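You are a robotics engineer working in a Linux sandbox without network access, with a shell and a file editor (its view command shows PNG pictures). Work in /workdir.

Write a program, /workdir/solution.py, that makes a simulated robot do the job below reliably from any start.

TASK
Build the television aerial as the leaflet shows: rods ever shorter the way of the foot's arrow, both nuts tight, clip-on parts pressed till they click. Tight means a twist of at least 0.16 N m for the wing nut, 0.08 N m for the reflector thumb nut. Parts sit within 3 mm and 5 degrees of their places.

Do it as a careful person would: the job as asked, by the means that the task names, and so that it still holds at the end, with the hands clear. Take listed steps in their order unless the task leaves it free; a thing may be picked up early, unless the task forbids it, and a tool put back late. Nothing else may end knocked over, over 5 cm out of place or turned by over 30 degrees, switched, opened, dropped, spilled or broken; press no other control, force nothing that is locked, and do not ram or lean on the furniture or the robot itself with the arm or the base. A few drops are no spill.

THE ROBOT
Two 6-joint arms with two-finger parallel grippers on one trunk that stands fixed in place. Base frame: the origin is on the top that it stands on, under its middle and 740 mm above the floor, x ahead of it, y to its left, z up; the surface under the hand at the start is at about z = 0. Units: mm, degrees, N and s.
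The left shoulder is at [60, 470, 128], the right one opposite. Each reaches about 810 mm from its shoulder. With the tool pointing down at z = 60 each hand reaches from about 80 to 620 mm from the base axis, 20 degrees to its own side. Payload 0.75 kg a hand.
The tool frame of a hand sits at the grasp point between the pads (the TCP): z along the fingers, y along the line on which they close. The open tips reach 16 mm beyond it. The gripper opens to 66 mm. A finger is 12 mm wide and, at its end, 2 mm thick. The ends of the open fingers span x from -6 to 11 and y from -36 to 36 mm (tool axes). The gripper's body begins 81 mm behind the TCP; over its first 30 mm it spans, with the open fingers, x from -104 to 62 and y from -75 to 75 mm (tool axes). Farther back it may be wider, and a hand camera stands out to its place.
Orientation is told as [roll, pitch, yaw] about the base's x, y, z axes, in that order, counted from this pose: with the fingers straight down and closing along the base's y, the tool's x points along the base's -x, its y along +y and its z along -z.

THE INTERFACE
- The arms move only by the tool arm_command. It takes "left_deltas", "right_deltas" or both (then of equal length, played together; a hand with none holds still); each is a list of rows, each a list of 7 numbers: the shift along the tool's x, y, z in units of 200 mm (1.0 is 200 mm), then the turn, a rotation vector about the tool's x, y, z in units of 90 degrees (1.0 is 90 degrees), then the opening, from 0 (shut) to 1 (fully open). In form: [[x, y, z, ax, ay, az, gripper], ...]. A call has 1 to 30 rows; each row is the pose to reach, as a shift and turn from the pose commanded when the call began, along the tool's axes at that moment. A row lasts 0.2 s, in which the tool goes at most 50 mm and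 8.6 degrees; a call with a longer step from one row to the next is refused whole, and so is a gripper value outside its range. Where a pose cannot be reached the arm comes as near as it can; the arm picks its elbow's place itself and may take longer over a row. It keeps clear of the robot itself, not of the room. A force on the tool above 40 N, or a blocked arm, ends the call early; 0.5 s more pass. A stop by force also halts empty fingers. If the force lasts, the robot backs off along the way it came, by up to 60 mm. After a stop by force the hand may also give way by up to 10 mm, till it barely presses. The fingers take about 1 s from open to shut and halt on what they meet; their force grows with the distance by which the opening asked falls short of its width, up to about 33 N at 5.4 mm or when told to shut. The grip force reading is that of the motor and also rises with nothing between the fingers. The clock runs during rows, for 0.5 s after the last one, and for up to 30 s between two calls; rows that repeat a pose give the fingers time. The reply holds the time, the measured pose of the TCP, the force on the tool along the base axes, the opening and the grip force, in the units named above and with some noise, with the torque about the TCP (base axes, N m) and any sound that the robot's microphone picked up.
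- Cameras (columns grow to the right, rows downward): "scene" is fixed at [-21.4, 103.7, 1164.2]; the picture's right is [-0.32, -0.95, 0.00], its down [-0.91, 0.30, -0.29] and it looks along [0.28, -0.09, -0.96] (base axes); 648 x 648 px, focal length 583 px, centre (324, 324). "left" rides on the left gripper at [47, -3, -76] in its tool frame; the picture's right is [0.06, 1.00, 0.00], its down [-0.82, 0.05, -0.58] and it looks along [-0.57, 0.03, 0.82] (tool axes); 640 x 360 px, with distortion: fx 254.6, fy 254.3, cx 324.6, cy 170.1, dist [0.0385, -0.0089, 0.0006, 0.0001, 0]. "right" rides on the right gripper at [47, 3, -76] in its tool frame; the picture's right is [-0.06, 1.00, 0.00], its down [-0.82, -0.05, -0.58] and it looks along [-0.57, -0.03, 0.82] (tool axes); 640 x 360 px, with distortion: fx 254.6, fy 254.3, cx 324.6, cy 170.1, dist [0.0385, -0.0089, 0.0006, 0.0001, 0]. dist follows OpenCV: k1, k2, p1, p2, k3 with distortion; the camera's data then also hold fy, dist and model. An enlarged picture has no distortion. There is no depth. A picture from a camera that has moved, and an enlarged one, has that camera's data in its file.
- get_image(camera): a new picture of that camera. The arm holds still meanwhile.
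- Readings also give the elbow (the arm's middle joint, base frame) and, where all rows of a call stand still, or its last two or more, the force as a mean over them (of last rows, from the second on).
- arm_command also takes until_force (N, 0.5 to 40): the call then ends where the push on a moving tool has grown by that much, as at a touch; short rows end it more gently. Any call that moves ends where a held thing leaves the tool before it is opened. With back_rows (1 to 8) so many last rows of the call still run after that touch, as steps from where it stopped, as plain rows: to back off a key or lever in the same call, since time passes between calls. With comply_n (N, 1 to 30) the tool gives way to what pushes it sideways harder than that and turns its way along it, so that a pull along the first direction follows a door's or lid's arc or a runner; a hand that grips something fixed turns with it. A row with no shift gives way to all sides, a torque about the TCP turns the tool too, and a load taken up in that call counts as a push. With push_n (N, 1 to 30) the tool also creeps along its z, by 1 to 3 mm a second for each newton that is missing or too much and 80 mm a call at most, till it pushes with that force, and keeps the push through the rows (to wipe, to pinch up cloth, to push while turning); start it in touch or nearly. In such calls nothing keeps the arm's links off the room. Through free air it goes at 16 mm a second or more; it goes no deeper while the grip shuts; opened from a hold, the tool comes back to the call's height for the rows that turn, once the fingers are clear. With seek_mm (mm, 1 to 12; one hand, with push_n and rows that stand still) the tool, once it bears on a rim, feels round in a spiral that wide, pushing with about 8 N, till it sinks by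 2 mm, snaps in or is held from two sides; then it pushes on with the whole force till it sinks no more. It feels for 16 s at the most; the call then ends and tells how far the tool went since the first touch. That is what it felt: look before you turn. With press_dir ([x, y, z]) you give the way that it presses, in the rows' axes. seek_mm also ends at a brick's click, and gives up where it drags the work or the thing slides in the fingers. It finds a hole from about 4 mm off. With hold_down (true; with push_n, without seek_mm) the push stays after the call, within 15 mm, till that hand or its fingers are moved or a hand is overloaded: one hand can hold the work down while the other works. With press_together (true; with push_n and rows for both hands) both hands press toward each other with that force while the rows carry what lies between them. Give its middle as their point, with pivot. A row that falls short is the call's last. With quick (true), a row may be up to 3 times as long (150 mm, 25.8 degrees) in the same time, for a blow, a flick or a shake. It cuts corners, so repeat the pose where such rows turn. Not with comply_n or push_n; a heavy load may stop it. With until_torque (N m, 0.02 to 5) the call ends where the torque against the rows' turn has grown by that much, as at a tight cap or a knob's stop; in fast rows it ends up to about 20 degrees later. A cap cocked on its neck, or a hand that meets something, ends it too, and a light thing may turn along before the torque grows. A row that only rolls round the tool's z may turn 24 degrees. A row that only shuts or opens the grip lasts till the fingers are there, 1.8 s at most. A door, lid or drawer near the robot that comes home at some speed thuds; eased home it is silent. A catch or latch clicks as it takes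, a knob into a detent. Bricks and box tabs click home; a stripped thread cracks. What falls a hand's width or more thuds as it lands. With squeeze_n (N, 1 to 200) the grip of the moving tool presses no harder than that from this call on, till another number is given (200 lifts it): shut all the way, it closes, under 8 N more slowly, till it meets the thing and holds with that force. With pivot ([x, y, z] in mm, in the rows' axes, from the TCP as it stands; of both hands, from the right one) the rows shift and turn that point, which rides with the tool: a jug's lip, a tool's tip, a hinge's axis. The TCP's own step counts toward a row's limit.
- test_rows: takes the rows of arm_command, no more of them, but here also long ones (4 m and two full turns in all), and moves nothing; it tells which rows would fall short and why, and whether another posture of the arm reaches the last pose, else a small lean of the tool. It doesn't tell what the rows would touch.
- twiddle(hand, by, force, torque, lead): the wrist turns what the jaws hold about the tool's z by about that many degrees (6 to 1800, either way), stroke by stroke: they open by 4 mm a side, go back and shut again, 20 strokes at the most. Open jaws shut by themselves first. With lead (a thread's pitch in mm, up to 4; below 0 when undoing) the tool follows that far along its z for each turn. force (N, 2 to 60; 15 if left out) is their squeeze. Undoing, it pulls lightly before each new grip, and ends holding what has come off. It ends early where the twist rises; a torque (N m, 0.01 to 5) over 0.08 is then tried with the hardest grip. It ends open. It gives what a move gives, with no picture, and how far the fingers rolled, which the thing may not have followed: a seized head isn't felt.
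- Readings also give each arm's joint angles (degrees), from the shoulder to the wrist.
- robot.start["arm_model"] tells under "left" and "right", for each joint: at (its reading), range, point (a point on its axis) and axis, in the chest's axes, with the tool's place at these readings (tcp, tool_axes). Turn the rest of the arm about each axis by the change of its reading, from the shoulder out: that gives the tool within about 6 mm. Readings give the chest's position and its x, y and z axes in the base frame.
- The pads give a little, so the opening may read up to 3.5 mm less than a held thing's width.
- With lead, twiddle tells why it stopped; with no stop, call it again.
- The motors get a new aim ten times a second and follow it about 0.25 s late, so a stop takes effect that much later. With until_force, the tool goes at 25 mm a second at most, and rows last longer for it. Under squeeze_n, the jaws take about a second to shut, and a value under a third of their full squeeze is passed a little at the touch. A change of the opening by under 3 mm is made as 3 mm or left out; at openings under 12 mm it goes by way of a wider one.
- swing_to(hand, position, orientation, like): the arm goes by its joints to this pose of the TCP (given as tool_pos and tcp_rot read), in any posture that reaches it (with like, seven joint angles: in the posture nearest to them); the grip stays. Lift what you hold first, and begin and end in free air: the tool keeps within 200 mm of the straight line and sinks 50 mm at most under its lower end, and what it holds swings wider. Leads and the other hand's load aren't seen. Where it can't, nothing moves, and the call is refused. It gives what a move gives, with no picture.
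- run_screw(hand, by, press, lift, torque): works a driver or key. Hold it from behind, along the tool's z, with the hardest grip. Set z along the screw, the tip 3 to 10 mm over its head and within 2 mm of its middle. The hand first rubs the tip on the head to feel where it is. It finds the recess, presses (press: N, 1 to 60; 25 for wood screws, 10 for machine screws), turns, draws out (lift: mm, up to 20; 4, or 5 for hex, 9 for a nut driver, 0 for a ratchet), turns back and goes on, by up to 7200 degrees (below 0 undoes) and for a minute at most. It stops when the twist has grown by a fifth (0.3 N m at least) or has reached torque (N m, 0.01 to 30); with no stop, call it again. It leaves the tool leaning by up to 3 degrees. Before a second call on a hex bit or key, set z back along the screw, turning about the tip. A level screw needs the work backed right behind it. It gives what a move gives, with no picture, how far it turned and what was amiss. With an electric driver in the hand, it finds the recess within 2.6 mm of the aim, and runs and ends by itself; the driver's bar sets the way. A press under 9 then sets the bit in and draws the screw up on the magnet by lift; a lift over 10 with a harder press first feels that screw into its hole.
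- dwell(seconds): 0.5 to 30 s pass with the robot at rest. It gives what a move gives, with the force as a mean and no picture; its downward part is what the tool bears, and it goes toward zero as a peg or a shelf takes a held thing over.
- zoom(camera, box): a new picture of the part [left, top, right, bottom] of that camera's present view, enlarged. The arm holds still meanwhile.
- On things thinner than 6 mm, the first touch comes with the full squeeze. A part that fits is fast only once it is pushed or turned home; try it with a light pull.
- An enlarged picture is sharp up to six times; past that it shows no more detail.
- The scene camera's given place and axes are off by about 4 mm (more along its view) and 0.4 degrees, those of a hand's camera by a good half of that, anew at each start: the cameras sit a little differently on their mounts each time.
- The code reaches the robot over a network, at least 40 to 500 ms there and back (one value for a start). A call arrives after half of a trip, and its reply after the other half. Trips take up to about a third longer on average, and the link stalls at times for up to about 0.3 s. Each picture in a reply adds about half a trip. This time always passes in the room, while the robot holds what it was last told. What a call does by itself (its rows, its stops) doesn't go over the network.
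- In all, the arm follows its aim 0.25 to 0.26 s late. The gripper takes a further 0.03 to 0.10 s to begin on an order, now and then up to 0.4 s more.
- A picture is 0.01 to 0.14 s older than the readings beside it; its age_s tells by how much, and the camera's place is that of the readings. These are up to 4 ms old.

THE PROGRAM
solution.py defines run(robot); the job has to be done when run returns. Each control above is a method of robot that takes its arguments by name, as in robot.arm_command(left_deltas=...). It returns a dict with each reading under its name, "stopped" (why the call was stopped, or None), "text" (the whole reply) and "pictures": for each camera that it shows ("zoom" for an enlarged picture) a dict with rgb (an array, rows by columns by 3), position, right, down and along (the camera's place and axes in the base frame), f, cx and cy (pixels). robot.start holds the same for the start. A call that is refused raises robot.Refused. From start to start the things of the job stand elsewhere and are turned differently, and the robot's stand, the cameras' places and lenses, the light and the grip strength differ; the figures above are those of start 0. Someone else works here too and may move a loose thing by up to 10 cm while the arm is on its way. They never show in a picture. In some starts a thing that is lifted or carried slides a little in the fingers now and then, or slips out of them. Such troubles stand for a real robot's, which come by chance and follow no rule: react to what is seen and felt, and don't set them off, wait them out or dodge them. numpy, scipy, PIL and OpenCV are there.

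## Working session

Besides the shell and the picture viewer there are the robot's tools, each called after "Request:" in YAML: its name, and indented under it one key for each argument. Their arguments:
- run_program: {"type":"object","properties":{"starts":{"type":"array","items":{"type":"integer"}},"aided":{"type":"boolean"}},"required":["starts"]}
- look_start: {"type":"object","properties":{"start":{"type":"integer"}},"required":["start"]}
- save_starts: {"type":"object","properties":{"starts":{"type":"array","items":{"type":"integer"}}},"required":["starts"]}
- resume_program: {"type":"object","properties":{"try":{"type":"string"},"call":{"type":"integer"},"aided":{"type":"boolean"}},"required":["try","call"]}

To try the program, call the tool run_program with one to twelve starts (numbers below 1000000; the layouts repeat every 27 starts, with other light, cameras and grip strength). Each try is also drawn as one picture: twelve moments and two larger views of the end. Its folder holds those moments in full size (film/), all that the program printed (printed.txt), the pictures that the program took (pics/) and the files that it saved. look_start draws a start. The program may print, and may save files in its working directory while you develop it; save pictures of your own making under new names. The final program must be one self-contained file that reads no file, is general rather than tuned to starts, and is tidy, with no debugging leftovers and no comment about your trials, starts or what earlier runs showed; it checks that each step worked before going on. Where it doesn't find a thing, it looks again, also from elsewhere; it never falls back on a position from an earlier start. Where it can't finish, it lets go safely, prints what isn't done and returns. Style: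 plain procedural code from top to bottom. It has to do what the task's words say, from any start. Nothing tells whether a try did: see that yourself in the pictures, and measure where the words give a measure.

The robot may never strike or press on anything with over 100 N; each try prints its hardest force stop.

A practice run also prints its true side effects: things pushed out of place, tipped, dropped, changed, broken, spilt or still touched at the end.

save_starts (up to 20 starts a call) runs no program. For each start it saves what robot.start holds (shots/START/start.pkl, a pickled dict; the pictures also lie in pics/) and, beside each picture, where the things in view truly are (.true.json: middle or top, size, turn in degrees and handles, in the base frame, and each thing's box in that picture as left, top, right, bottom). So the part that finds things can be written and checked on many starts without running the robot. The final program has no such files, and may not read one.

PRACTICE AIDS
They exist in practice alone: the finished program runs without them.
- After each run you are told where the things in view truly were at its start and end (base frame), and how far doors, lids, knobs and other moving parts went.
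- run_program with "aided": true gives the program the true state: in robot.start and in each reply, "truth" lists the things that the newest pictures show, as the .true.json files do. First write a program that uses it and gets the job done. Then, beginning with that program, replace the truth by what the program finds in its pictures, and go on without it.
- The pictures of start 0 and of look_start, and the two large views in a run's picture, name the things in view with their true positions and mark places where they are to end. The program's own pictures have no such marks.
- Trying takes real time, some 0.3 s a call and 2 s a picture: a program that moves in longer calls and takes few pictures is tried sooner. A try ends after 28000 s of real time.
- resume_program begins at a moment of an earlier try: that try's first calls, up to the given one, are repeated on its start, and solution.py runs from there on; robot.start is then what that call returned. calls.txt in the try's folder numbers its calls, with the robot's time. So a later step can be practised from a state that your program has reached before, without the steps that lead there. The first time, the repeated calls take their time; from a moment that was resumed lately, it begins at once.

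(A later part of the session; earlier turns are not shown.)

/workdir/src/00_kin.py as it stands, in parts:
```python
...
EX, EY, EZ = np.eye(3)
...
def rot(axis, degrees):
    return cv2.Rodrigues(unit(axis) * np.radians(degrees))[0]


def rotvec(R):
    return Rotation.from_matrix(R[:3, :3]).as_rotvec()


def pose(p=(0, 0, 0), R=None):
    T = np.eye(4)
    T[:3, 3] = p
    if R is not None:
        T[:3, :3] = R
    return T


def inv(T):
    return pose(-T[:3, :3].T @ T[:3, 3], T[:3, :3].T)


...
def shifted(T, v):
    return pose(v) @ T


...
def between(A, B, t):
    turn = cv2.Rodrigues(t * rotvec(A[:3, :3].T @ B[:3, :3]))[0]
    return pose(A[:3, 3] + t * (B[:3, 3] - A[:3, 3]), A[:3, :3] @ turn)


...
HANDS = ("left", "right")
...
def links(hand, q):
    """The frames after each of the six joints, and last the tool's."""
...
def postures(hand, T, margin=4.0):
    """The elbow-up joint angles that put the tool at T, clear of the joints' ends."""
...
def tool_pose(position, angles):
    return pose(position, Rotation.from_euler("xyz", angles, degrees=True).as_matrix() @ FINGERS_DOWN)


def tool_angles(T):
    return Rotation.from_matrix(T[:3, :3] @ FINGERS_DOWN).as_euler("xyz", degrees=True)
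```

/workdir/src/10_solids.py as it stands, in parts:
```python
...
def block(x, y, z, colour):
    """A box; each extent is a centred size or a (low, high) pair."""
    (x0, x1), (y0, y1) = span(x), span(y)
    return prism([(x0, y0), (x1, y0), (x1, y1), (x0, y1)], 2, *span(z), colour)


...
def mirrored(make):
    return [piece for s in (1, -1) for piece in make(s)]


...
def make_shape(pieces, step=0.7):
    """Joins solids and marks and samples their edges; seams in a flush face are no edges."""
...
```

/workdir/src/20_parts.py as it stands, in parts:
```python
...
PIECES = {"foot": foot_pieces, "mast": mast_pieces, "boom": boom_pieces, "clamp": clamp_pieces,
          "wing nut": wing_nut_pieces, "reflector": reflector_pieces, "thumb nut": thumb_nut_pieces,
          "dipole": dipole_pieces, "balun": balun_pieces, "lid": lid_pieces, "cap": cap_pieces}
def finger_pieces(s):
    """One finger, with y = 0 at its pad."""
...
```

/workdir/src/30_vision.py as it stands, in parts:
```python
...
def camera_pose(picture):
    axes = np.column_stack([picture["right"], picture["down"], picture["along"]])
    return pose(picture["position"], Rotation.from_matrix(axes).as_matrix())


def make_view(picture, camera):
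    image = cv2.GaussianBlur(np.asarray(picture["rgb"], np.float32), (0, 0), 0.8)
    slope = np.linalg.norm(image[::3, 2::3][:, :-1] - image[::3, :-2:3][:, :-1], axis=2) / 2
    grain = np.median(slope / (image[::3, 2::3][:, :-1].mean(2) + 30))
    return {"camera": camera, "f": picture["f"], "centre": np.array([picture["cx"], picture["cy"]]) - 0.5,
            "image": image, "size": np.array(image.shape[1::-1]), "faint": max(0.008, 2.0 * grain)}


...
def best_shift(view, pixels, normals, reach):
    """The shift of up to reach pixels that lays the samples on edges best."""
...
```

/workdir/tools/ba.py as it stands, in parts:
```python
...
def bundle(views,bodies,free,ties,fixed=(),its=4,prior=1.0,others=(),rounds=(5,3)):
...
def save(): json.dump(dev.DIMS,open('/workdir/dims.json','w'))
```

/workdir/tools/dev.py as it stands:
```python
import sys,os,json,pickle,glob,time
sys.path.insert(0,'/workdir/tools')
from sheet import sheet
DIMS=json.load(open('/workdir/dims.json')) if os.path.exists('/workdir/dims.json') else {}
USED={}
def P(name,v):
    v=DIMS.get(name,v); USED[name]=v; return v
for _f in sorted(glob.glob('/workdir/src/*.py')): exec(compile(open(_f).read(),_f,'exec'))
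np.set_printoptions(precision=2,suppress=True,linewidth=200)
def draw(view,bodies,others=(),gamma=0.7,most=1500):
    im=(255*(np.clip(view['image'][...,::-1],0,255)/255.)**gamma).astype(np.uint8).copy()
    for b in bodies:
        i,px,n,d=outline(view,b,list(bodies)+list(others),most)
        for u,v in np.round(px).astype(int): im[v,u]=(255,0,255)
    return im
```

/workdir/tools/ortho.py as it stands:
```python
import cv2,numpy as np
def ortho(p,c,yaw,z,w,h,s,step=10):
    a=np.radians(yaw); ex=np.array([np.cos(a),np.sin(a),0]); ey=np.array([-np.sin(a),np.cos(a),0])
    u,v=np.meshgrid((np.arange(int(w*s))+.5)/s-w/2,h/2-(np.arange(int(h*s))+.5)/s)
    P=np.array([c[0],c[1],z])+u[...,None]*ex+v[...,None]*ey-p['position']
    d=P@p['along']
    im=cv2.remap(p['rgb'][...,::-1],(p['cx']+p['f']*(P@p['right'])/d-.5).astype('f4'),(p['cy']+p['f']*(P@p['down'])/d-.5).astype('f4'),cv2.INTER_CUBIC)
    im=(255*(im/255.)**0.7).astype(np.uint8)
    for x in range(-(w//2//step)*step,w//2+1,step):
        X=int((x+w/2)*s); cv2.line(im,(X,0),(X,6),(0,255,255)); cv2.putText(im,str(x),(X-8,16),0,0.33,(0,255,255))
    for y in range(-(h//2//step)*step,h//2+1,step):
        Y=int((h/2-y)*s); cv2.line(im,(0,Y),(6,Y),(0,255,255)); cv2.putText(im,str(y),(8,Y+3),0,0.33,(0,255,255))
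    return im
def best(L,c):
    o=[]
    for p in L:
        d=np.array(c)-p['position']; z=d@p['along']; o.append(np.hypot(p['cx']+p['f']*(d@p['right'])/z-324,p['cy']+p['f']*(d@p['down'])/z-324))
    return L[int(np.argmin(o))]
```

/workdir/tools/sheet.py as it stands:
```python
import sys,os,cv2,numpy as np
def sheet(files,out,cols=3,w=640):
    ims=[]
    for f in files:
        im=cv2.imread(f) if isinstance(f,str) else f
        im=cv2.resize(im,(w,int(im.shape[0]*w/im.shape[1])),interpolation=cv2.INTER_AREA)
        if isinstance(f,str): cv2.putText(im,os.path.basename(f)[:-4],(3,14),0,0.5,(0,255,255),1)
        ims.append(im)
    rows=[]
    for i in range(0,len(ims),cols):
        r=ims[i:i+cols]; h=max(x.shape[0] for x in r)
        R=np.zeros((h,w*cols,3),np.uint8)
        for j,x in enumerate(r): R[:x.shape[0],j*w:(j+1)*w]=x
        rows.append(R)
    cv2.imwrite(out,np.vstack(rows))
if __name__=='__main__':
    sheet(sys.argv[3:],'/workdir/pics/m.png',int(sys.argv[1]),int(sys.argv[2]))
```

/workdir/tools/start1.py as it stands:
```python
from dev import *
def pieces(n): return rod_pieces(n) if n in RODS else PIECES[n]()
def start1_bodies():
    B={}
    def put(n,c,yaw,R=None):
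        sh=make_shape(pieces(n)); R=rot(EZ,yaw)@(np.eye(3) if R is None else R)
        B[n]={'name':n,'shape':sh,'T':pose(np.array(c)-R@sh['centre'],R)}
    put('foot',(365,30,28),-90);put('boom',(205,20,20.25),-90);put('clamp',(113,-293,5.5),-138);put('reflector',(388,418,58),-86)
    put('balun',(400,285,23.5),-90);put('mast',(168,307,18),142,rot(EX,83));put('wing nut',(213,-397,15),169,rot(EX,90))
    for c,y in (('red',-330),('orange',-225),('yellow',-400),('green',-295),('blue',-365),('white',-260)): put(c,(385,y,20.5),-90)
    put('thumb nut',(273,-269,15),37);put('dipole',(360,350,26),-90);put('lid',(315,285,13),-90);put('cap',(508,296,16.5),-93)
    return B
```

View /workdir/pics/m.png

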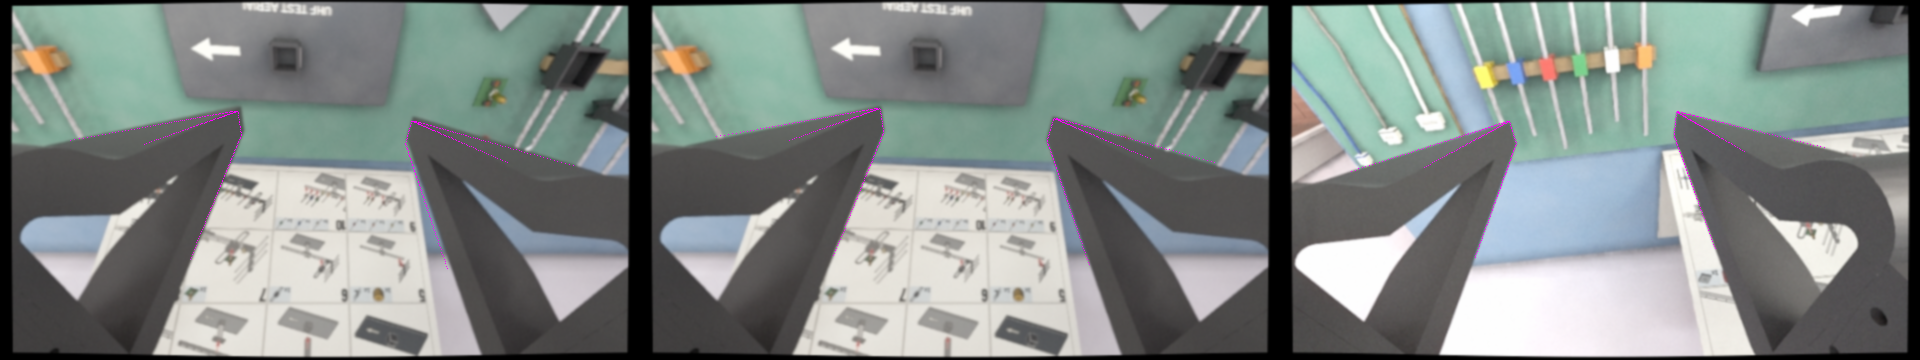

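```bash
cd /workdir; cat > /tmp/f.py <<'E'
import sys; sys.path.insert(0,'/workdir/tools')
from start1 import *
from ortho import *
B=start1_bodies()
D=pickle.load(open('runs/004_start1/tiles.pkl','rb'))
cam={'T':camera_pose(D['scene'])}
V=[make_view(p,cam) for p in D['tiles']]
fit(V,[B[n] for n in('foot','boom','lid','dipole','red','orange','balun')],[cam],[tie(None,cam,6,0.5)],search=20)
T=cam['T']; o=None
for p in D['tiles']:
    p=dict(p,position=T[:3,3],right=T[:3,0],down=T[:3,1],along=T[:3,2])
    im=ortho(p,[250,0],-90,8,1280,700,1.5,50)
    o=im if o is None else np.where((im.min(2)>0)[...,None]&(cv2.erode(im.min(2),np.ones((5,5)))>0)[...,None],im,o)
cv2.imwrite('pics/m.png',o)
E
python3 /tmp/f.py
```

```text
(no output)
```

View /workdir/pics/m.png

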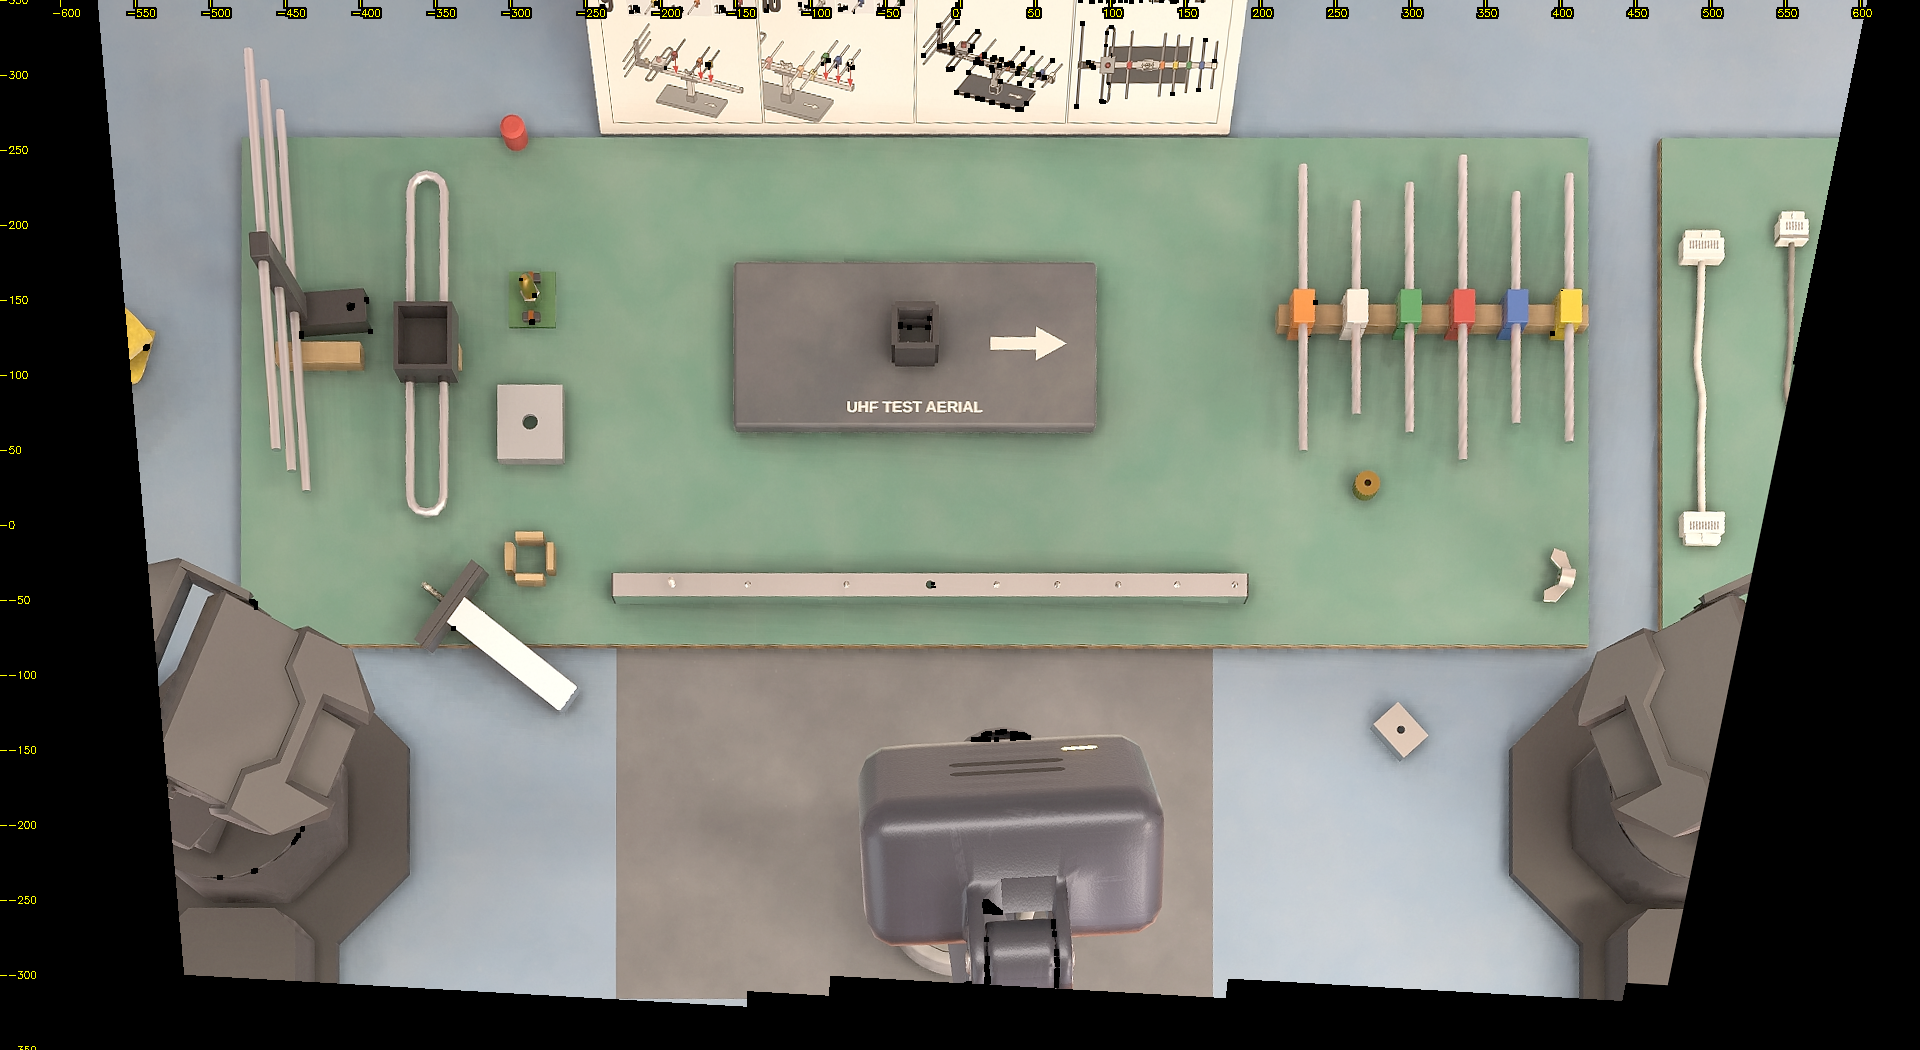

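```bash
cd /workdir; cat >> src/20_parts.py <<'E'


def board_pieces():
    top, w = P('rest_top', 20.0), P('rest_w', 14.0)
    rests = [((P('rk0', 240.0), P('rk1', 445.0)), P('rky', 45.0)), ((P('dr0', -338.0), P('dr1', -302.0)), P('dry', 20.0)),
             ((P('rr0', -423.0), P('rr1', -367.0)), P('dry', 20.0))]
    x, y, a, b, c, h = P('mh_x', -255.0), P('mh_y', -112.0), P('mh_a', 11.0), P('mh_b', 17.0), P('mh_c', 9.0), P('mh_h', 18.0)
    holder = mirrored(lambda s: [block(sorted((x + s * a, x + s * b)), (y - c, y + c), (8, h), "wood"),
                                 block((x - c, x + c), sorted((y + s * a, y + s * b)), (8, h), "wood")])
    return [block(P('bd_x', 900.0), P('bd_y', 340.0), (0, 8), "mat")] + holder + [
        block(along, (at - w / 2, at + w / 2), (8, top), "wood") for along, at in rests]


PIECES["board"] = board_pieces
E
sed -i "s/put('foot',(365,30,28),-90)/put('board',(340,30,10),-90);put('foot',(365,30,28),-90)/; s/B\[n\]={'name':n,/B[n]={'name':n,'make':lambda:pieces(n),/" tools/start1.py
cat > /tmp/f.py <<'E'
import sys; sys.path.insert(0,'/workdir/tools')
from start1 import *
from ba import *
B=start1_bodies(); BB=list(B.values())
fing=[make_shape(finger_pieces(s)) for s in(1,-1)]
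D=pickle.load(open('runs/004_start1/tiles.pkl','rb')); C=pickle.load(open('runs/004_start1/close.pkl','rb'))
scam={'T':camera_pose(D['scene'])}
SV=[make_view(p,scam) for p in D['tiles']]
ties=[tie(None,scam,6,0.5)]
fit(SV,[B[n] for n in('foot','boom','lid','dipole','red','orange','balun')],[scam],ties,search=20)
SV=[make_view(p,scam) for p in C]+SV[::2]
L=pickle.load(open('runs/005_start1/survey.pkl','rb'))[:64]
st=[]
for l in L:
    if l['tag']=='wide':
        h=l['hand']; r=l['reply']; T=tool_pose(r[h+'_tool_pos'],r[h+'_tcp_rot']); cam={'T':camera_pose(l['pic'])}
        st.append(dict(cam=cam,read=cam['T'].copy(),views=[],hand=h,reply=r,mount=inv(T)@cam['T']))
    p=l['pic']; s=st[-1]
    # paint the fingers out by treating them as occluders that ride with the camera
    v=make_view(p,s['cam']); s['views'].append(v); v['tag']=l['tag']; v['st']=s
import dev
_outline=dev.outline
def outl(view,body,others=(),most=300,border=4):
    others=list(others)
    if 'st' in view:
        T=view['camera']['T']@inv(view['st']['mount'])
        others+=[{'T':T@pose(EY*s*33),'shape':f,'halo':2.5} for s,f in zip((1,-1),fing)]
    return _outline(view,body,others,most,border)
dev.outline=outl
for s in st:
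    v=s['views'][0]; res=[]
    for roll in(-4,-2,0,2,4):
        s['cam']['T']=s['read']@pose(R=rot(EZ,roll))
        O=[outl(v,b,BB,60) for b in BB]; px=np.vstack([o[1] for o in O]); n=np.vstack([o[2] for o in O])
        sh=best_shift(v,px,n,35); s['cam']['T']=s['cam']['T']@pose(R=rot(EY,-np.degrees(sh[0]/300))@rot(EX,np.degrees(sh[1]/300)))
        fit([v],BB,[s['cam']],[tie(None,s['cam'],15,5)],rounds=(14,10,6,3),most=80)
        res.append((sum(b['matched']*b['seen'] for b in BB)/sum(b['seen'] for b in BB),s['cam']['T'].copy()))
    m,s['cam']['T']=max(res,key=lambda r:r[0])
    ties.append(tie(None,s['cam'],15,5))
    print(s['hand'],round(m,2),end='; ')
for n,b in B.items(): ties.append(tie(None,b,*(((.4,.4,.05),(.02,.02,.1)) if n in('board','foot') else ((.4,.4,.4),(.2,.2,.3)) if n not in('mast','wing nut') else (.6,3))))
V=SV+[v for s in st for v in s['views']]; free=[scam]+[s['cam'] for s in st]+BB
bundle(V,BB,free,ties,its=3,rounds=(12,6))
bundle(V,BB,free,ties,its=3,rounds=(6,3))
save()
print({n:round(b['matched'],2) for n,b in B.items()})
out=[]
for s in st:
    T=s['cam']['T']@inv(s['mount']); R=s['read']@inv(s['mount'])
    print(s['hand'],np.array(s['reply'][s['hand']+'_joint angles']),(T[:3,3]-R[:3,3]),np.degrees(rotvec(T@inv(R))),np.degrees(rotvec(inv(R)@T)))
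    out.append((s['hand'],s['reply'],s['cam']['T'],s['mount']))
pickle.dump(out,open('/workdir/cal005.pkl','wb'))
ims=[dev.draw(v,BB) for v in V[len(SV):] if v['tag']!='wide']
pickle.dump(([v['tag'] for v in V[len(SV):] if v['tag']!='wide'],ims),open('/tmp/ims.pkl','wb'))
E
time python3 /tmp/f.py
```

```text
left 0.83; left 0.83; left 0.82; left 0.76; left 0.71; left 0.76; left 0.83; left 0.85; left 0.76; left 0.75; left 0.82; right 0.88; right 0.75; right 0.93; right 0.81; right 0.82; right 0.93; right 0.86; right 0.85; ar0=49.77~0.28 ar1=80.03~0.40 ar2=10.55~0.47 ar3=99.86~0.81 bd_x=899.22~0.13 bd_y=339.02~0.08 bl_c0=9.93~0.03 bl_c1=15.53~0.03 bl_cx=11.66~0.05 bl_cz=5.50~0.19 bl_d=9.31~0.03 bl_e=4.16~0.07 bl_hd=6.48~0.02 bl_hex=11.58~0.19 bl_neck=26.57~0.20 bl_t=1.86~0.19 bl_top=31.02~0.20 bl_x=31.31~0.04 bl_y=37.18~0.04 bolt_d=3.58~0.13 boom_hole=5.39~0.18 cap_d=15.95~0.05 cap_e=11.37~0.08 cap_h=14.85~0.08 cap_hole=10.00~1.00 cap_top=17.02~0.08 ch_ch=1.81~0.19 ch_cw=1.68~0.19 ch_in=15.43~0.05 cl_hole=5.48~0.10 cl_leg=8.03~0.22 cl_w=22.10~0.06 cl_web=3.00~0.20 dp_d=5.24~0.02 dp_floor=6.73~0.13 dp_l=30.16~0.18 dp_leg=12.10~0.16 dp_r=100.90~0.06 dp_rim=23.92~0.12 dp_w=22.13~0.12 dp_wall=3.03~0.02 dp_web=3.26~0.12 dp_x=11.04~0.01 dp_z=11.28~0.12 dr0=-338.28~0.17 dr1=-302.35~0.06 dry=20.25~0.04 foot_t=10.96~0.07 hub_d=13.46~0.11 hub_h=9.09~0.05 ld_hole=10.25~0.06 ld_skirt=7.26~0.36 ld_top=2.20~0.35 ld_x=43.10~0.03 ld_y=49.11~0.04 mast_in=17.70~0.23 mast_low=91.82~0.09 mast_rim=101.91~0.10 mast_seat=94.95~0.21 mast_top=120.61~0.19 mast_w=21.55~0.18 mh_a=11.11~0.04 mh_b=16.57~0.04 mh_c=9.03~0.04 mh_h=18.15~0.12 mh_x=-255.11~0.06 mh_y=-111.51~0.05 p0=-119.89~0.11 p1=-55.02~0.18 p2=43.72~0.20 p3=83.77~0.42 p4=124.22~0.36 p5=163.53~0.13 p6=201.59~0.10 peg_d=3.42~0.07 peg_h=1.91~0.09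 rest_top=19.96~0.05 rest_w=13.85~0.03 rf_back=-39.94~0.23 rf_d=5.77~0.03 rf_front=10.03~0.14 rf_hole=4.31~0.20 rf_leg=11.91~0.17 rf_p0=-40.09~0.18 rf_p1=-27.98~0.16 rf_pw=14.59~0.07 rf_top=88.70~0.18 rf_w=22.04~0.07 rf_web=3.66~0.13 rf_x=-34.18~0.15 rf_z0=14.26~0.14 rf_z1=47.29~0.13 rf_z2=80.10~0.14 rk0=240.31~0.08 rk1=445.52~0.14 rky=45.25~0.04 rod_d=5.41~0.02 rod_leg=11.93~0.10 rod_top=12.74~0.07 rod_w=21.71~0.04 rod_z=8.69~0.07 rr0=-423.20~0.14 rr1=-367.47~0.13 sock_c=26.19~0.10 sock_i=22.87~0.11 sock_o=30.53~0.07 stud=-169.89~0.07 stud_d=3.69~0.09 stud_h=8.80~0.18 th_c=3.71~0.33 th_cd=11.13~0.49 th_d=16.10~0.04 th_h=13.95~0.32 th_hole=4.53~0.11 w0x=6.28~0.85 w0z=1.71~0.53 w1x=17.01~0.08 w1z=8.29~0.09 w2x=17.81~0.08 w2z=15.89~0.09 w3x=11.03~0.10 w3z=16.73~0.08 w4x=4.97~0.62 w4z=8.94~0.79 w_hole=5.68~0.21 wing_t=1.48~0.15
ar0=50.71~0.28 ar1=80.03~0.52 ar2=10.30~0.50 ar3=100.30~0.83 bd_x=898.45~0.14 bd_y=338.66~0.09 bl_c0=10.09~0.03 bl_c1=15.77~0.03 bl_cx=11.63~0.06 bl_cz=5.53~0.06 bl_d=9.27~0.04 bl_e=4.14~0.08 bl_hd=6.54~0.02 bl_hex=11.56~0.07 bl_neck=26.61~0.08 bl_t=2.05~0.05 bl_top=31.10~0.07 bl_x=31.20~0.04 bl_y=37.04~0.04 bolt_d=2.87~0.15 boom_hole=5.39~0.18 cap_d=15.91~0.05 cap_e=10.98~0.10 cap_h=14.89~0.08 cap_hole=10.00~1.00 cap_top=17.02~0.09 ch_ch=1.55~0.21 ch_cw=1.65~0.23 ch_in=15.46~0.06 cl_hole=5.48~0.10 cl_leg=7.98~0.22 cl_w=22.12~0.06 cl_web=3.03~0.21 dp_d=4.90~0.02 dp_floor=7.00~0.13 dp_l=30.18~0.19 dp_leg=12.06~0.16 dp_r=100.53~0.07 dp_rim=23.95~0.12 dp_w=22.14~0.12 dp_wall=3.05~0.02 dp_web=3.37~0.12 dp_x=11.00~0.01 dp_z=11.67~0.12 dr0=-337.99~0.17 dr1=-302.18~0.06 dry=20.25~0.05 foot_t=11.63~0.08 hub_d=12.92~0.12 hub_h=9.17~0.06 ld_hole=10.25~0.06 ld_skirt=7.16~0.36 ld_top=2.29~0.35 ld_x=43.10~0.03 ld_y=49.08~0.04 mast_in=17.88~0.24 mast_low=91.77~0.09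 mast_rim=101.77~0.10 mast_seat=94.63~0.22 mast_top=120.62~0.25 mast_w=21.69~0.18 mh_a=11.12~0.04 mh_b=16.26~0.05 mh_c=9.05~0.04 mh_h=18.48~0.14 mh_x=-254.99~0.07 mh_y=-111.23~0.06 p0=-119.76~0.13 p1=-54.98~0.20 p2=43.79~0.22 p3=84.02~0.47 p4=123.99~0.39 p5=163.06~0.14 p6=201.09~0.12 peg_d=3.77~0.08 peg_h=1.63~0.10 rest_top=19.91~0.05 rest_w=13.84~0.04 rf_back=-39.92~0.22 rf_d=5.91~0.03 rf_front=10.06~0.15 rf_hole=4.29~0.21 rf_leg=11.89~0.17 rf_p0=-40.17~0.19 rf_p1=-28.03~0.16 rf_pw=14.69~0.07 rf_top=88.69~0.20 rf_w=22.01~0.08 rf_web=3.69~0.13 rf_x=-34.18~0.15 rf_z0=14.07~0.14 rf_z1=47.10~0.14 rf_z2=80.01~0.14 rk0=240.41~0.07 rk1=445.19~0.14 rky=45.35~0.05 rod_d=5.47~0.02 rod_leg=11.96~0.11 rod_top=12.64~0.08 rod_w=21.86~0.04 rod_z=8.73~0.08 rr0=-422.84~0.15 rr1=-367.21~0.13 sock_c=26.12~0.11 sock_i=22.88~0.11 sock_o=30.62~0.08 stud=-169.79~0.08 stud_d=3.85~0.10 stud_h=8.56~0.20 th_c=3.92~0.33 th_cd=10.97~0.49 th_d=16.14~0.04 th_h=14.09~0.32 th_hole=4.53~0.11 w0x=6.30~0.86 w0z=1.71~0.52 w1x=16.89~0.09 w1z=8.09~0.11 w2x=17.86~0.08 w2z=15.81~0.10 w3x=11.03~0.11 w3z=16.76~0.09 w4x=4.99~0.62 w4z=8.92~0.79 w_hole=5.93~0.26 wing_t=0.28~0.15
{'board': np.float64(0.86), 'foot': np.float64(0.73), 'boom': np.float64(0.87), 'clamp': np.float64(0.95), 'reflector': np.float64(0.86), 'balun': np.float64(0.86), 'mast': np.float64(0.88), 'wing nut': np.float64(0.88), 'red': np.float64(0.95), 'orange': np.float64(0.86), 'yellow': np.float64(0.93), 'green': np.float64(0.92), 'blue': np.float64(0.92), 'white': np.float64(0.89), 'thumb nut': np.float64(0.95), 'dipole': np.float64(0.91), 'lid': np.float64(0.93), 'cap': np.float64(0.91)}
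left [ 26.3  -0.2   0.  107.5   4.3  83.2  25.3] [-2.69 -3.3   3.52] [-2.62  0.92 -0.77] [2.42 0.91 1.28]
left [ 51.4 -23.4   0.  131.5  -8.5  67.   54.5] [-5.09 -1.18  1.04] [-1.13  1.63 -0.76] [1.24 1.62 0.59]
left [ 51.4  27.7   0.   69.2  -7.5  90.7 131.5] [ 0.54 -1.33  1.8 ] [-1.28  2.45 -1.14] [-1.94  1.68  1.55]
left [ -4.9  -1.    0.  104.   -0.2  78.5 -94.9] [0.01 1.32 1.25] [-2.91 -0.12 -0.98] [-0.13 -2.89  1.06]
left [ 56.6   5.1   0.  102.3 -10.1  74.9  99.4] [-2.98 -1.25  1.25] [-0.91  2.08 -0.73] [-0.5   2.16  0.87]
left [ 50.1  13.4   0.   90.5  -0.3  77.1 -30. ] [-1.31  2.74  3.85] [-1.78  2.16 -1.04] [ 2.41 -1.38  1.08]
left [68.8 22.   0.  80.4 -9.4 75.5 70.6] [-4.39  0.87  1.67] [-0.5   1.76 -1.08] [0.69 1.73 1.02]
left [ 61.1   5.7   0.  104.4   0.1  81.1   0.9] [-4.63  1.78  3.91] [-1.61  2.34 -0.67] [ 2.65 -0.24  1.21]
left [ 75.9  -8.8   0.  120.2   0.   69.8  75.7] [-5.22  0.44  3.91] [-0.74  2.07 -0.73] [0.74 2.06 0.78]
left [  19.8  -25.1    0.   132.1   -0.2   73.4 -115. ] [0.22 0.4  2.21] [-2.67  1.16 -0.83] [-1.05 -2.7   0.85]
left [ 50.9 -17.4   0.  124.8   3.3  82.7  20.2] [-5.5  -1.51  3.84] [-1.95  1.91 -0.79] [2.45 0.67 1.26]
right [ 23.1   3.6   0.  109.7   0.   68.  -66.7] [ 0.4   4.02 -1.36] [ 0.24 -1.46  0.24] [ 1.46 -0.24 -0.24]
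right [ 46.1  24.8   0.   79.2   0.1  77.2 135.8] [-3.9   4.5  -2.76] [ 1.53 -1.92  0.27] [-1.93  1.52 -0.27]
right [ 47.6  -0.4   0.  115.2  -0.1  66.7  48. ] [-1.68  4.11 -2.41] [ 1.76 -1.82  0.44] [-1.77 -1.81 -0.44]
right [ 27.9 -13.    0.  128.3  -0.2  65.7 -81.8] [ 0.01  5.1  -2.3 ] [ 0.83 -2.12  0.36] [ 2.27 -0.07 -0.35]
right [   8.9  -27.     0.   139.4    0.    68.  -131.2] [-0.6   2.86 -2.35] [-0.03 -2.26  0.36] [ 1.43  1.75 -0.36]
right [ 20.2 -22.6   0.  135.2   1.7  78.1   9.2] [ 0.19  1.05 -3.7 ] [ 0.57 -2.23  0.21] [-0.12 -2.3  -0.23]
right [  58.5  -23.9    0.   135.7    0.    69.4 -151.2] [-5.4   6.44 -1.83] [ 2.34 -1.75  0.27] [ 1.16  2.69 -0.26]
right [ 55.3 -15.4   0.  128.6   0.   68.  -35. ] [-1.59  7.81 -2.17] [ 1.79 -1.35  0.34] [ 1.36 -1.78 -0.34]
real	0m49.600s
user	0m50.721s
sys	0m0.537s
```

```bash
cd /workdir; python3 - <<'E'
import json
D=json.load(open('dims.json'))
D.update(ar0=50,ar1=80,ar2=11,ar3=100,bd_x=899.4,bd_y=339.4,bl_c0=10,bl_c1=15.8,bl_cx=11.7,bl_cz=5.5,bl_d=9.4,bl_e=4.2,bl_hd=6.5,bl_hex=11.5,bl_neck=26.6,bl_t=1.8,bl_top=31,bl_x=31.2,bl_y=37.1,bolt_d=4.4,boom_hole=5.5,cap_d=16,cap_e=11.6,cap_h=14.9,cap_top=17,ch_ch=1.7,ch_cw=1.7,ch_in=15.5,cl_hole=5.5,cl_leg=8,cl_w=22,cl_web=3,dp_d=5.8,dp_floor=7,dp_l=30,dp_leg=12,dp_r=102,dp_rim=24,dp_w=22,dp_wall=3,dp_web=3.5,dp_x=11,dp_z=11.5,dr0=-338,dr1=-302,dry=20,foot_t=11.7,hub_d=13.8,hub_h=9,ld_hole=10.3,ld_skirt=7.4,ld_top=2.4,ld_x=43.1,ld_y=49.1,mast_in=15.5,mast_low=92,mast_rim=102,mast_seat=96,mast_top=121,mast_w=22,mh_a=11,mh_b=16.6,mh_c=9,mh_h=18,mh_x=-255,mh_y=-111.5,p0=-120,p1=-55,p2=44,p3=84,p4=124,p5=164,p6=202,peg_d=3.6,peg_h=2,rest_top=20,rest_w=14,rf_back=-40,rf_d=5.9,rf_front=10,rf_hole=4.4,rf_leg=12,rf_p0=-40,rf_p1=-28,rf_pw=14.6,rf_top=88.5,rf_w=22,rf_web=3.7,rf_x=-34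,rf_z0=14,rf_z1=47,rf_z2=80,rk0=240,rk1=445,rky=45,rod_d=5.7,rod_leg=12,rod_top=12.8,rod_w=21.9,rod_z=8.7,rr0=-423,rr1=-367,sock_c=26.2,sock_i=22.9,sock_o=30.6,stud=-170,stud_d=3.8,stud_h=9.3,th_c=4,th_cd=11,th_d=16.1,th_h=14,th_hole=4.5,w0x=6,w0z=1.5,w1x=17,w1z=8.3,w2x=18,w2z=16,w3x=11,w3z=17,w4x=5,w4z=9,w_hole=5.6,wing_t=3)
json.dump(D,open('dims.json','w'))
E
sed -i 's/^bundle(V,BB,free,ties,its=3,rounds=(12,6))/fit(V,free=free,bodies=BB,ties=ties,rounds=(12,8,6,4,3))/; /^bundle(V,BB,free,ties,its=3,rounds=(6,3))/d; /^save()/d' /tmp/f.py; cp /tmp/f.py tools/fit005.py; python3 /tmp/f.py | head -1 | cut -c1-100; python3 - <<'E'
import sys,pickle; sys.path.insert(0,'tools')
from sheet import sheet
tags,ims=pickle.load(open('/tmp/ims.pkl','rb'))
pick={'dipole':(2,3),'reflector':(2,),'balun':(2,),'foot':(1,),'mast':(0,),'rod':(0,),'wing':(0,1),'tip':(1,),'stud':(1,),'clamp':(1,)}
o=[]
for k,v in pick.items():
    I=[im for t,im in zip(tags,ims) if t==k]; o+=[I[j] for j in v]
sheet(o,'pics/m.png',3,640)
E
```

```text
left 0.84; left 0.85; left 0.84; left 0.8; left 0.73; left 0.85; left 0.83; left 0.89; left 0.78; le
```

View /workdir/pics/m.png

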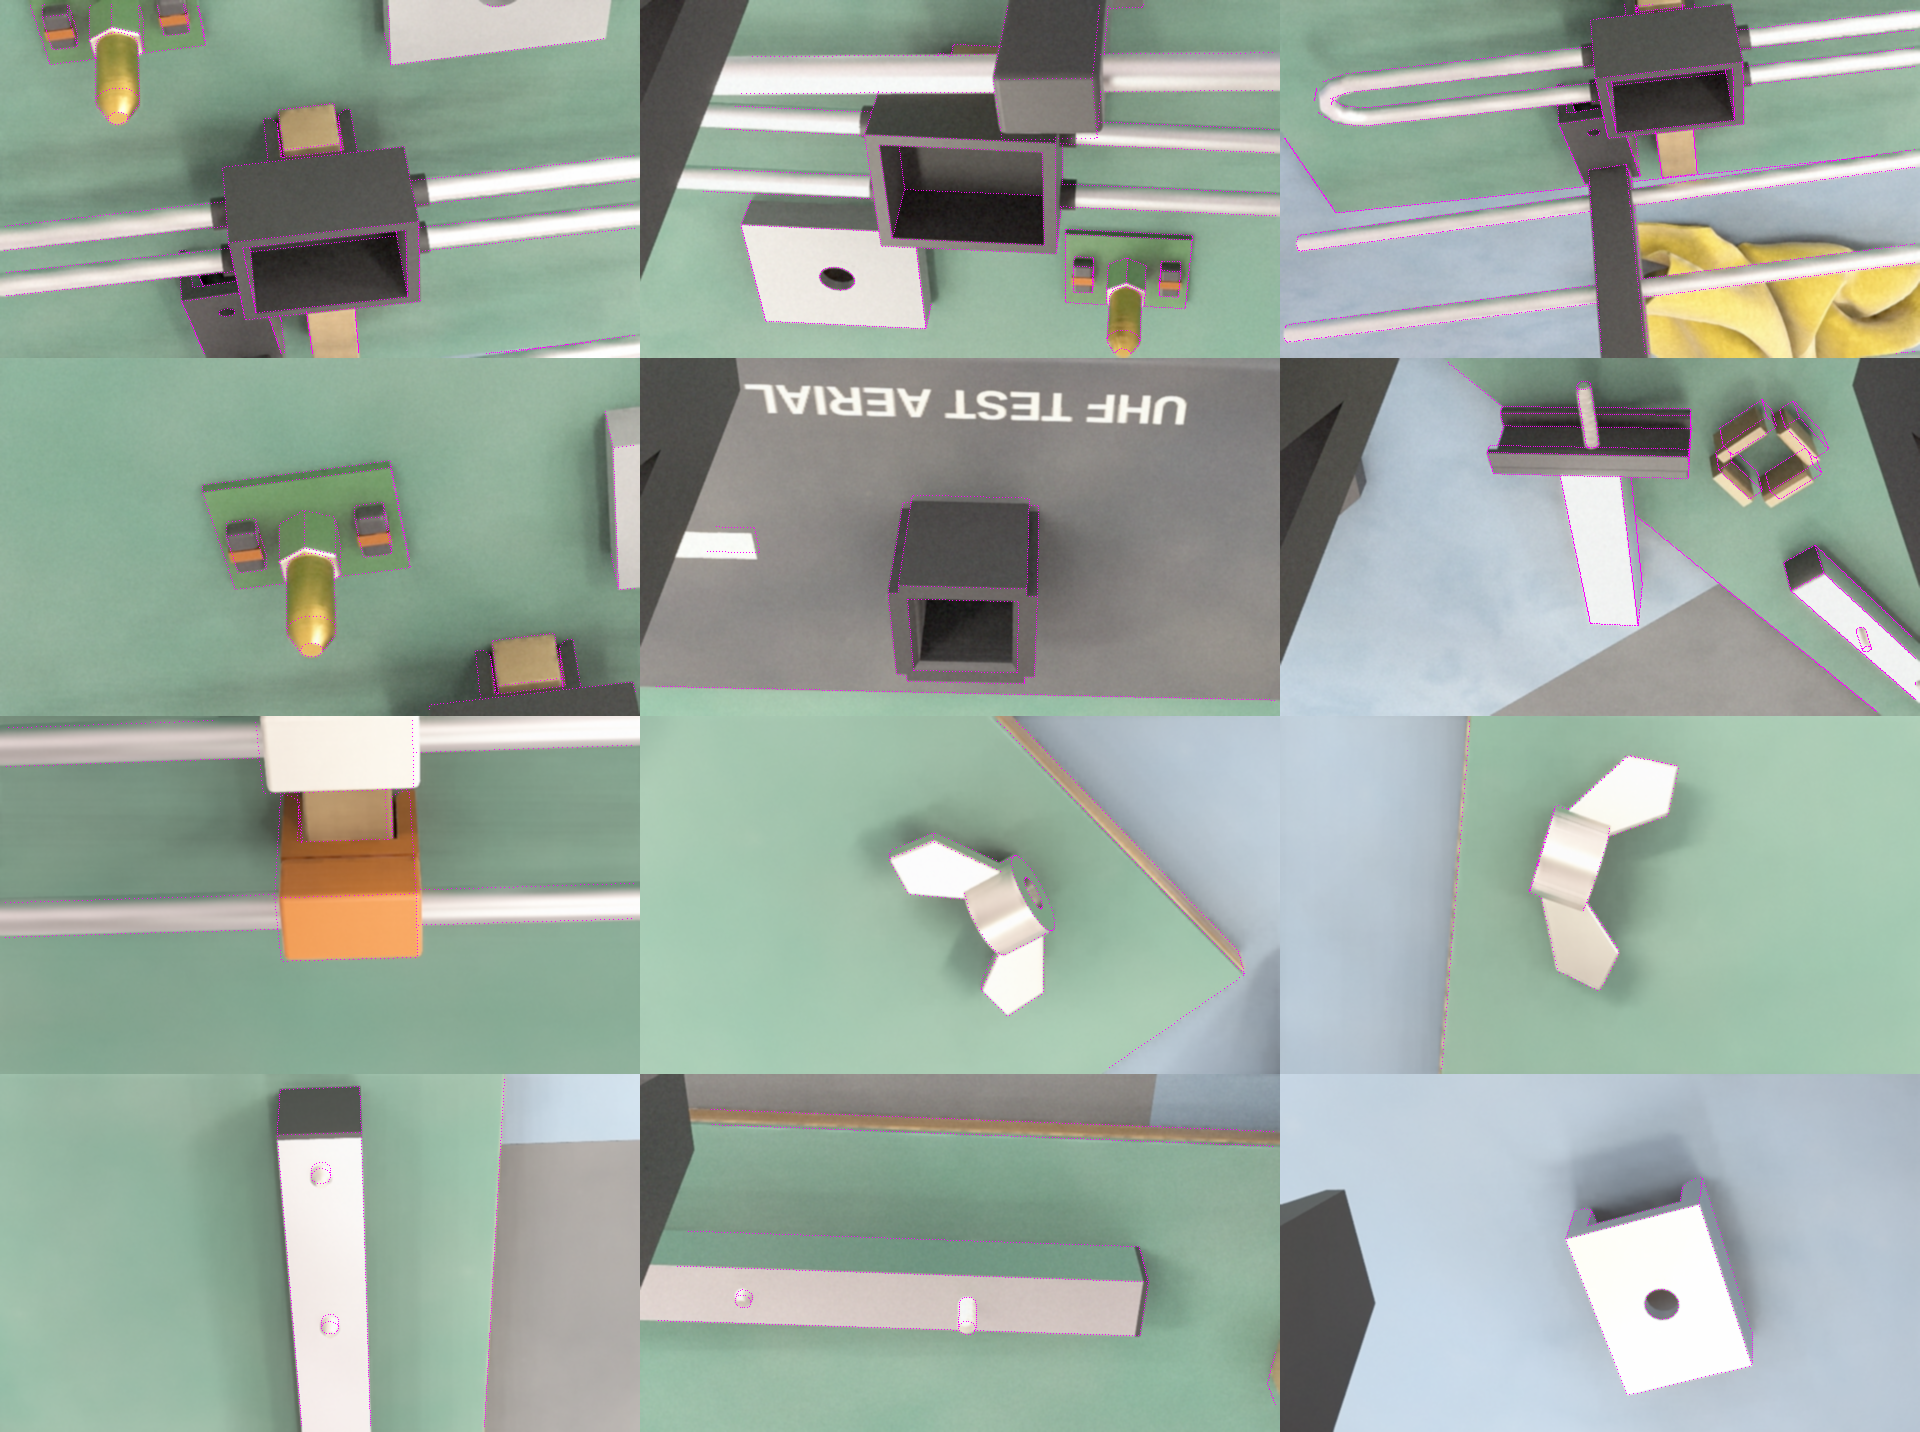

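```bash
cd /workdir
cat > /tmp/survey.py <<'E'
import time,os,pickle
def run(robot):
    log=[]; R={}
    h='right'
    def keep(r): R.update({k:v for k,v in r.items() if k!='pictures'}); return r
    def sw(h,T):
        q=postures(h,T)[0]
        return keep(robot.swing_to(hand=h,position=T[:3,3].tolist(),orientation=tool_angles(T).tolist(),like=[q[0],q[1],0,q[2],q[3],q[4],q[5]]))
    def shot(tag,cmd):
        g=robot.zoom(camera=h,box=[140,0,500,202])
        log.append(dict(hand=h,tag=tag,cmd=cmd,reply=dict(R),pic=g['pictures']['zoom']))
    def mv(cmd,T,n=1,hold=0):
        rows=[]
        for i in range(n):
            D=inv(cmd)@between(cmd,T,(i+1)/n); rows.append([*(D[:3,3]/200),*(rotvec(D)/(np.pi/2)),1.0])
        r=keep(robot.arm_command(**{h+'_deltas':rows+rows[-1:]*hold}))
        return r
    cmd=tool_pose([370,-300,90],[0,0,0]); sw(h,shifted(cmd,[0,0,80])); sw(h,cmd); shot('start',cmd)
    keep(robot.dwell(seconds=1)); shot('dwell',cmd)
    for ax in (EX,EY,EZ):
        for d in (1,1,1,2,5,-1,-1,-1,-2,-5):
            T=shifted(cmd,ax*d); r=mv(cmd,T); cmd=T; shot('step',cmd)
    print(r.keys(), list(r['pictures']))
    for ax in (EX,EY,EZ):
        for d in (1,1,3,-1,-1,-3):
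            T=pose(cmd[:3,3],rot(ax,d)@cmd[:3,:3]); mv(cmd,T); cmd=T; shot('turn',cmd)
    for d in ([20,0,0],[-40,0,0],[20,20,0],[0,-40,0],[0,20,30],[0,0,-30]):
        T=shifted(cmd,d); mv(cmd,T,2); cmd=T; shot('big',cmd)
        keep(robot.dwell(seconds=1)); shot('dwell',cmd)
    # press on the board with shut fingers
    T=shifted(cmd,[-60,150,0]); mv(cmd,T,5); cmd=T
    keep(robot.arm_command(right_deltas=[[0,0,0,0,0,0,0]]))
    r=keep(robot.arm_command(right_deltas=[[0,0,d/200,0,0,0,0] for d in range(10,101,10)],until_force=4)); print(r['text'])
    r=keep(robot.arm_command(right_deltas=[[0,0,0,0,0,0,0]]*8,push_n=20)); print(r['text'][:900])
    pickle.dump(log,open('survey.pkl','wb'))
E
cat src/00_kin.py /tmp/survey.py > solution.py; cat > /tmp/k.py <<'E'
import sys; sys.path.insert(0,'/workdir/tools')
from dev import *
from scipy.optimize import least_squares
C=pickle.load(open('cal005.pkl','rb'))
for h in HANDS:
    S=[c for c in C if c[0]==h]
    def res(x,full=False):
        o=[]
        for _,r,cam,mount in S:
            q=np.delete(r[h+'_joint angles'],2); Tr=tool_pose(r[h+'_tool_pos'],r[h+'_tcp_rot']); q=min(postures(h,Tr,-2),key=lambda p:np.abs(p-q).sum())
            L=links(h,q); tau=np.array([0,np.hypot(*(L[4][:2,3]-L[0][:2,3]))/500,np.hypot(*(L[4][:2,3]-L[2][:2,3]))/500,0,0,0])
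            T=links(h,q+x[:6]+tau*np.r_[0,x[12:14],0,0,0])[-1]@mount@pose(x[6:9],cv2.Rodrigues(np.radians(x[9:12]))[0])
            E=inv(T)@cam; o.append(np.r_[E[:3,3],np.degrees(rotvec(E))*4])
        return np.array(o) if full else np.r_[np.ravel(o),x[:6]/3,x[6:9]/2,x[9:12]/.2,x[12:]/1]
    s=least_squares(res,np.zeros(14)); print(h,s.x); print(res(s.x,True)/[1,1,1,4,4,4])
E
python3 /tmp/k.py
```

```text
left [-1.2  -0.04 -0.17  2.51  0.47 -2.73 -0.53 -2.29 -2.54 -0.22 -0.04 -0.01 -0.2  -0.08]
[[-1.01  0.27  1.06 -0.05  0.21  0.02]
 [ 0.43  0.86  0.15 -0.06 -0.08 -0.04]
 [-0.43 -0.2   0.34 -0.03  0.06  0.  ]
 [ 1.35 -1.21  0.89 -0.15 -0.04 -0.06]
 [ 0.26  0.09  0.38 -0.06 -0.08 -0.05]
 [-0.14  0.91 -0.14  0.14 -0.16 -0.03]
 [-0.41  0.99 -1.17  0.32 -0.11 -0.05]
 [-1.13 -0.9  -0.41 -0.06  0.11  0.08]
 [ 1.76 -0.   -0.59 -0.11 -0.17 -0.01]
 [-0.84 -1.41 -0.96 -0.25  0.04  0.05]
 [ 0.04  0.04 -0.18 -0.02  0.16  0.07]]
right [ 1.01 -1.77  1.49 -0.3  -2.8   0.78 -1.16  1.33  0.46  0.11  0.12  0.1   1.11  0.16]
[[ 0.25 -1.33 -2.26  0.29 -0.06  0.06]
 [ 0.46  0.69  1.59  0.16  0.15  0.07]
 [ 0.52 -1.15  0.65 -0.22  0.18  0.  ]
 [ 0.05 -0.57  0.15 -0.06 -0.01 -0.01]
 [ 2.15  0.23 -0.39 -0.16  0.13  0.09]
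 [-0.2  -1.04 -1.51  0.13 -0.12 -0.  ]
 [-4.18  0.89 -0.22  0.09 -0.15 -0.1 ]
 [ 0.66  2.62  2.11 -0.05  0.06  0.04]]
```

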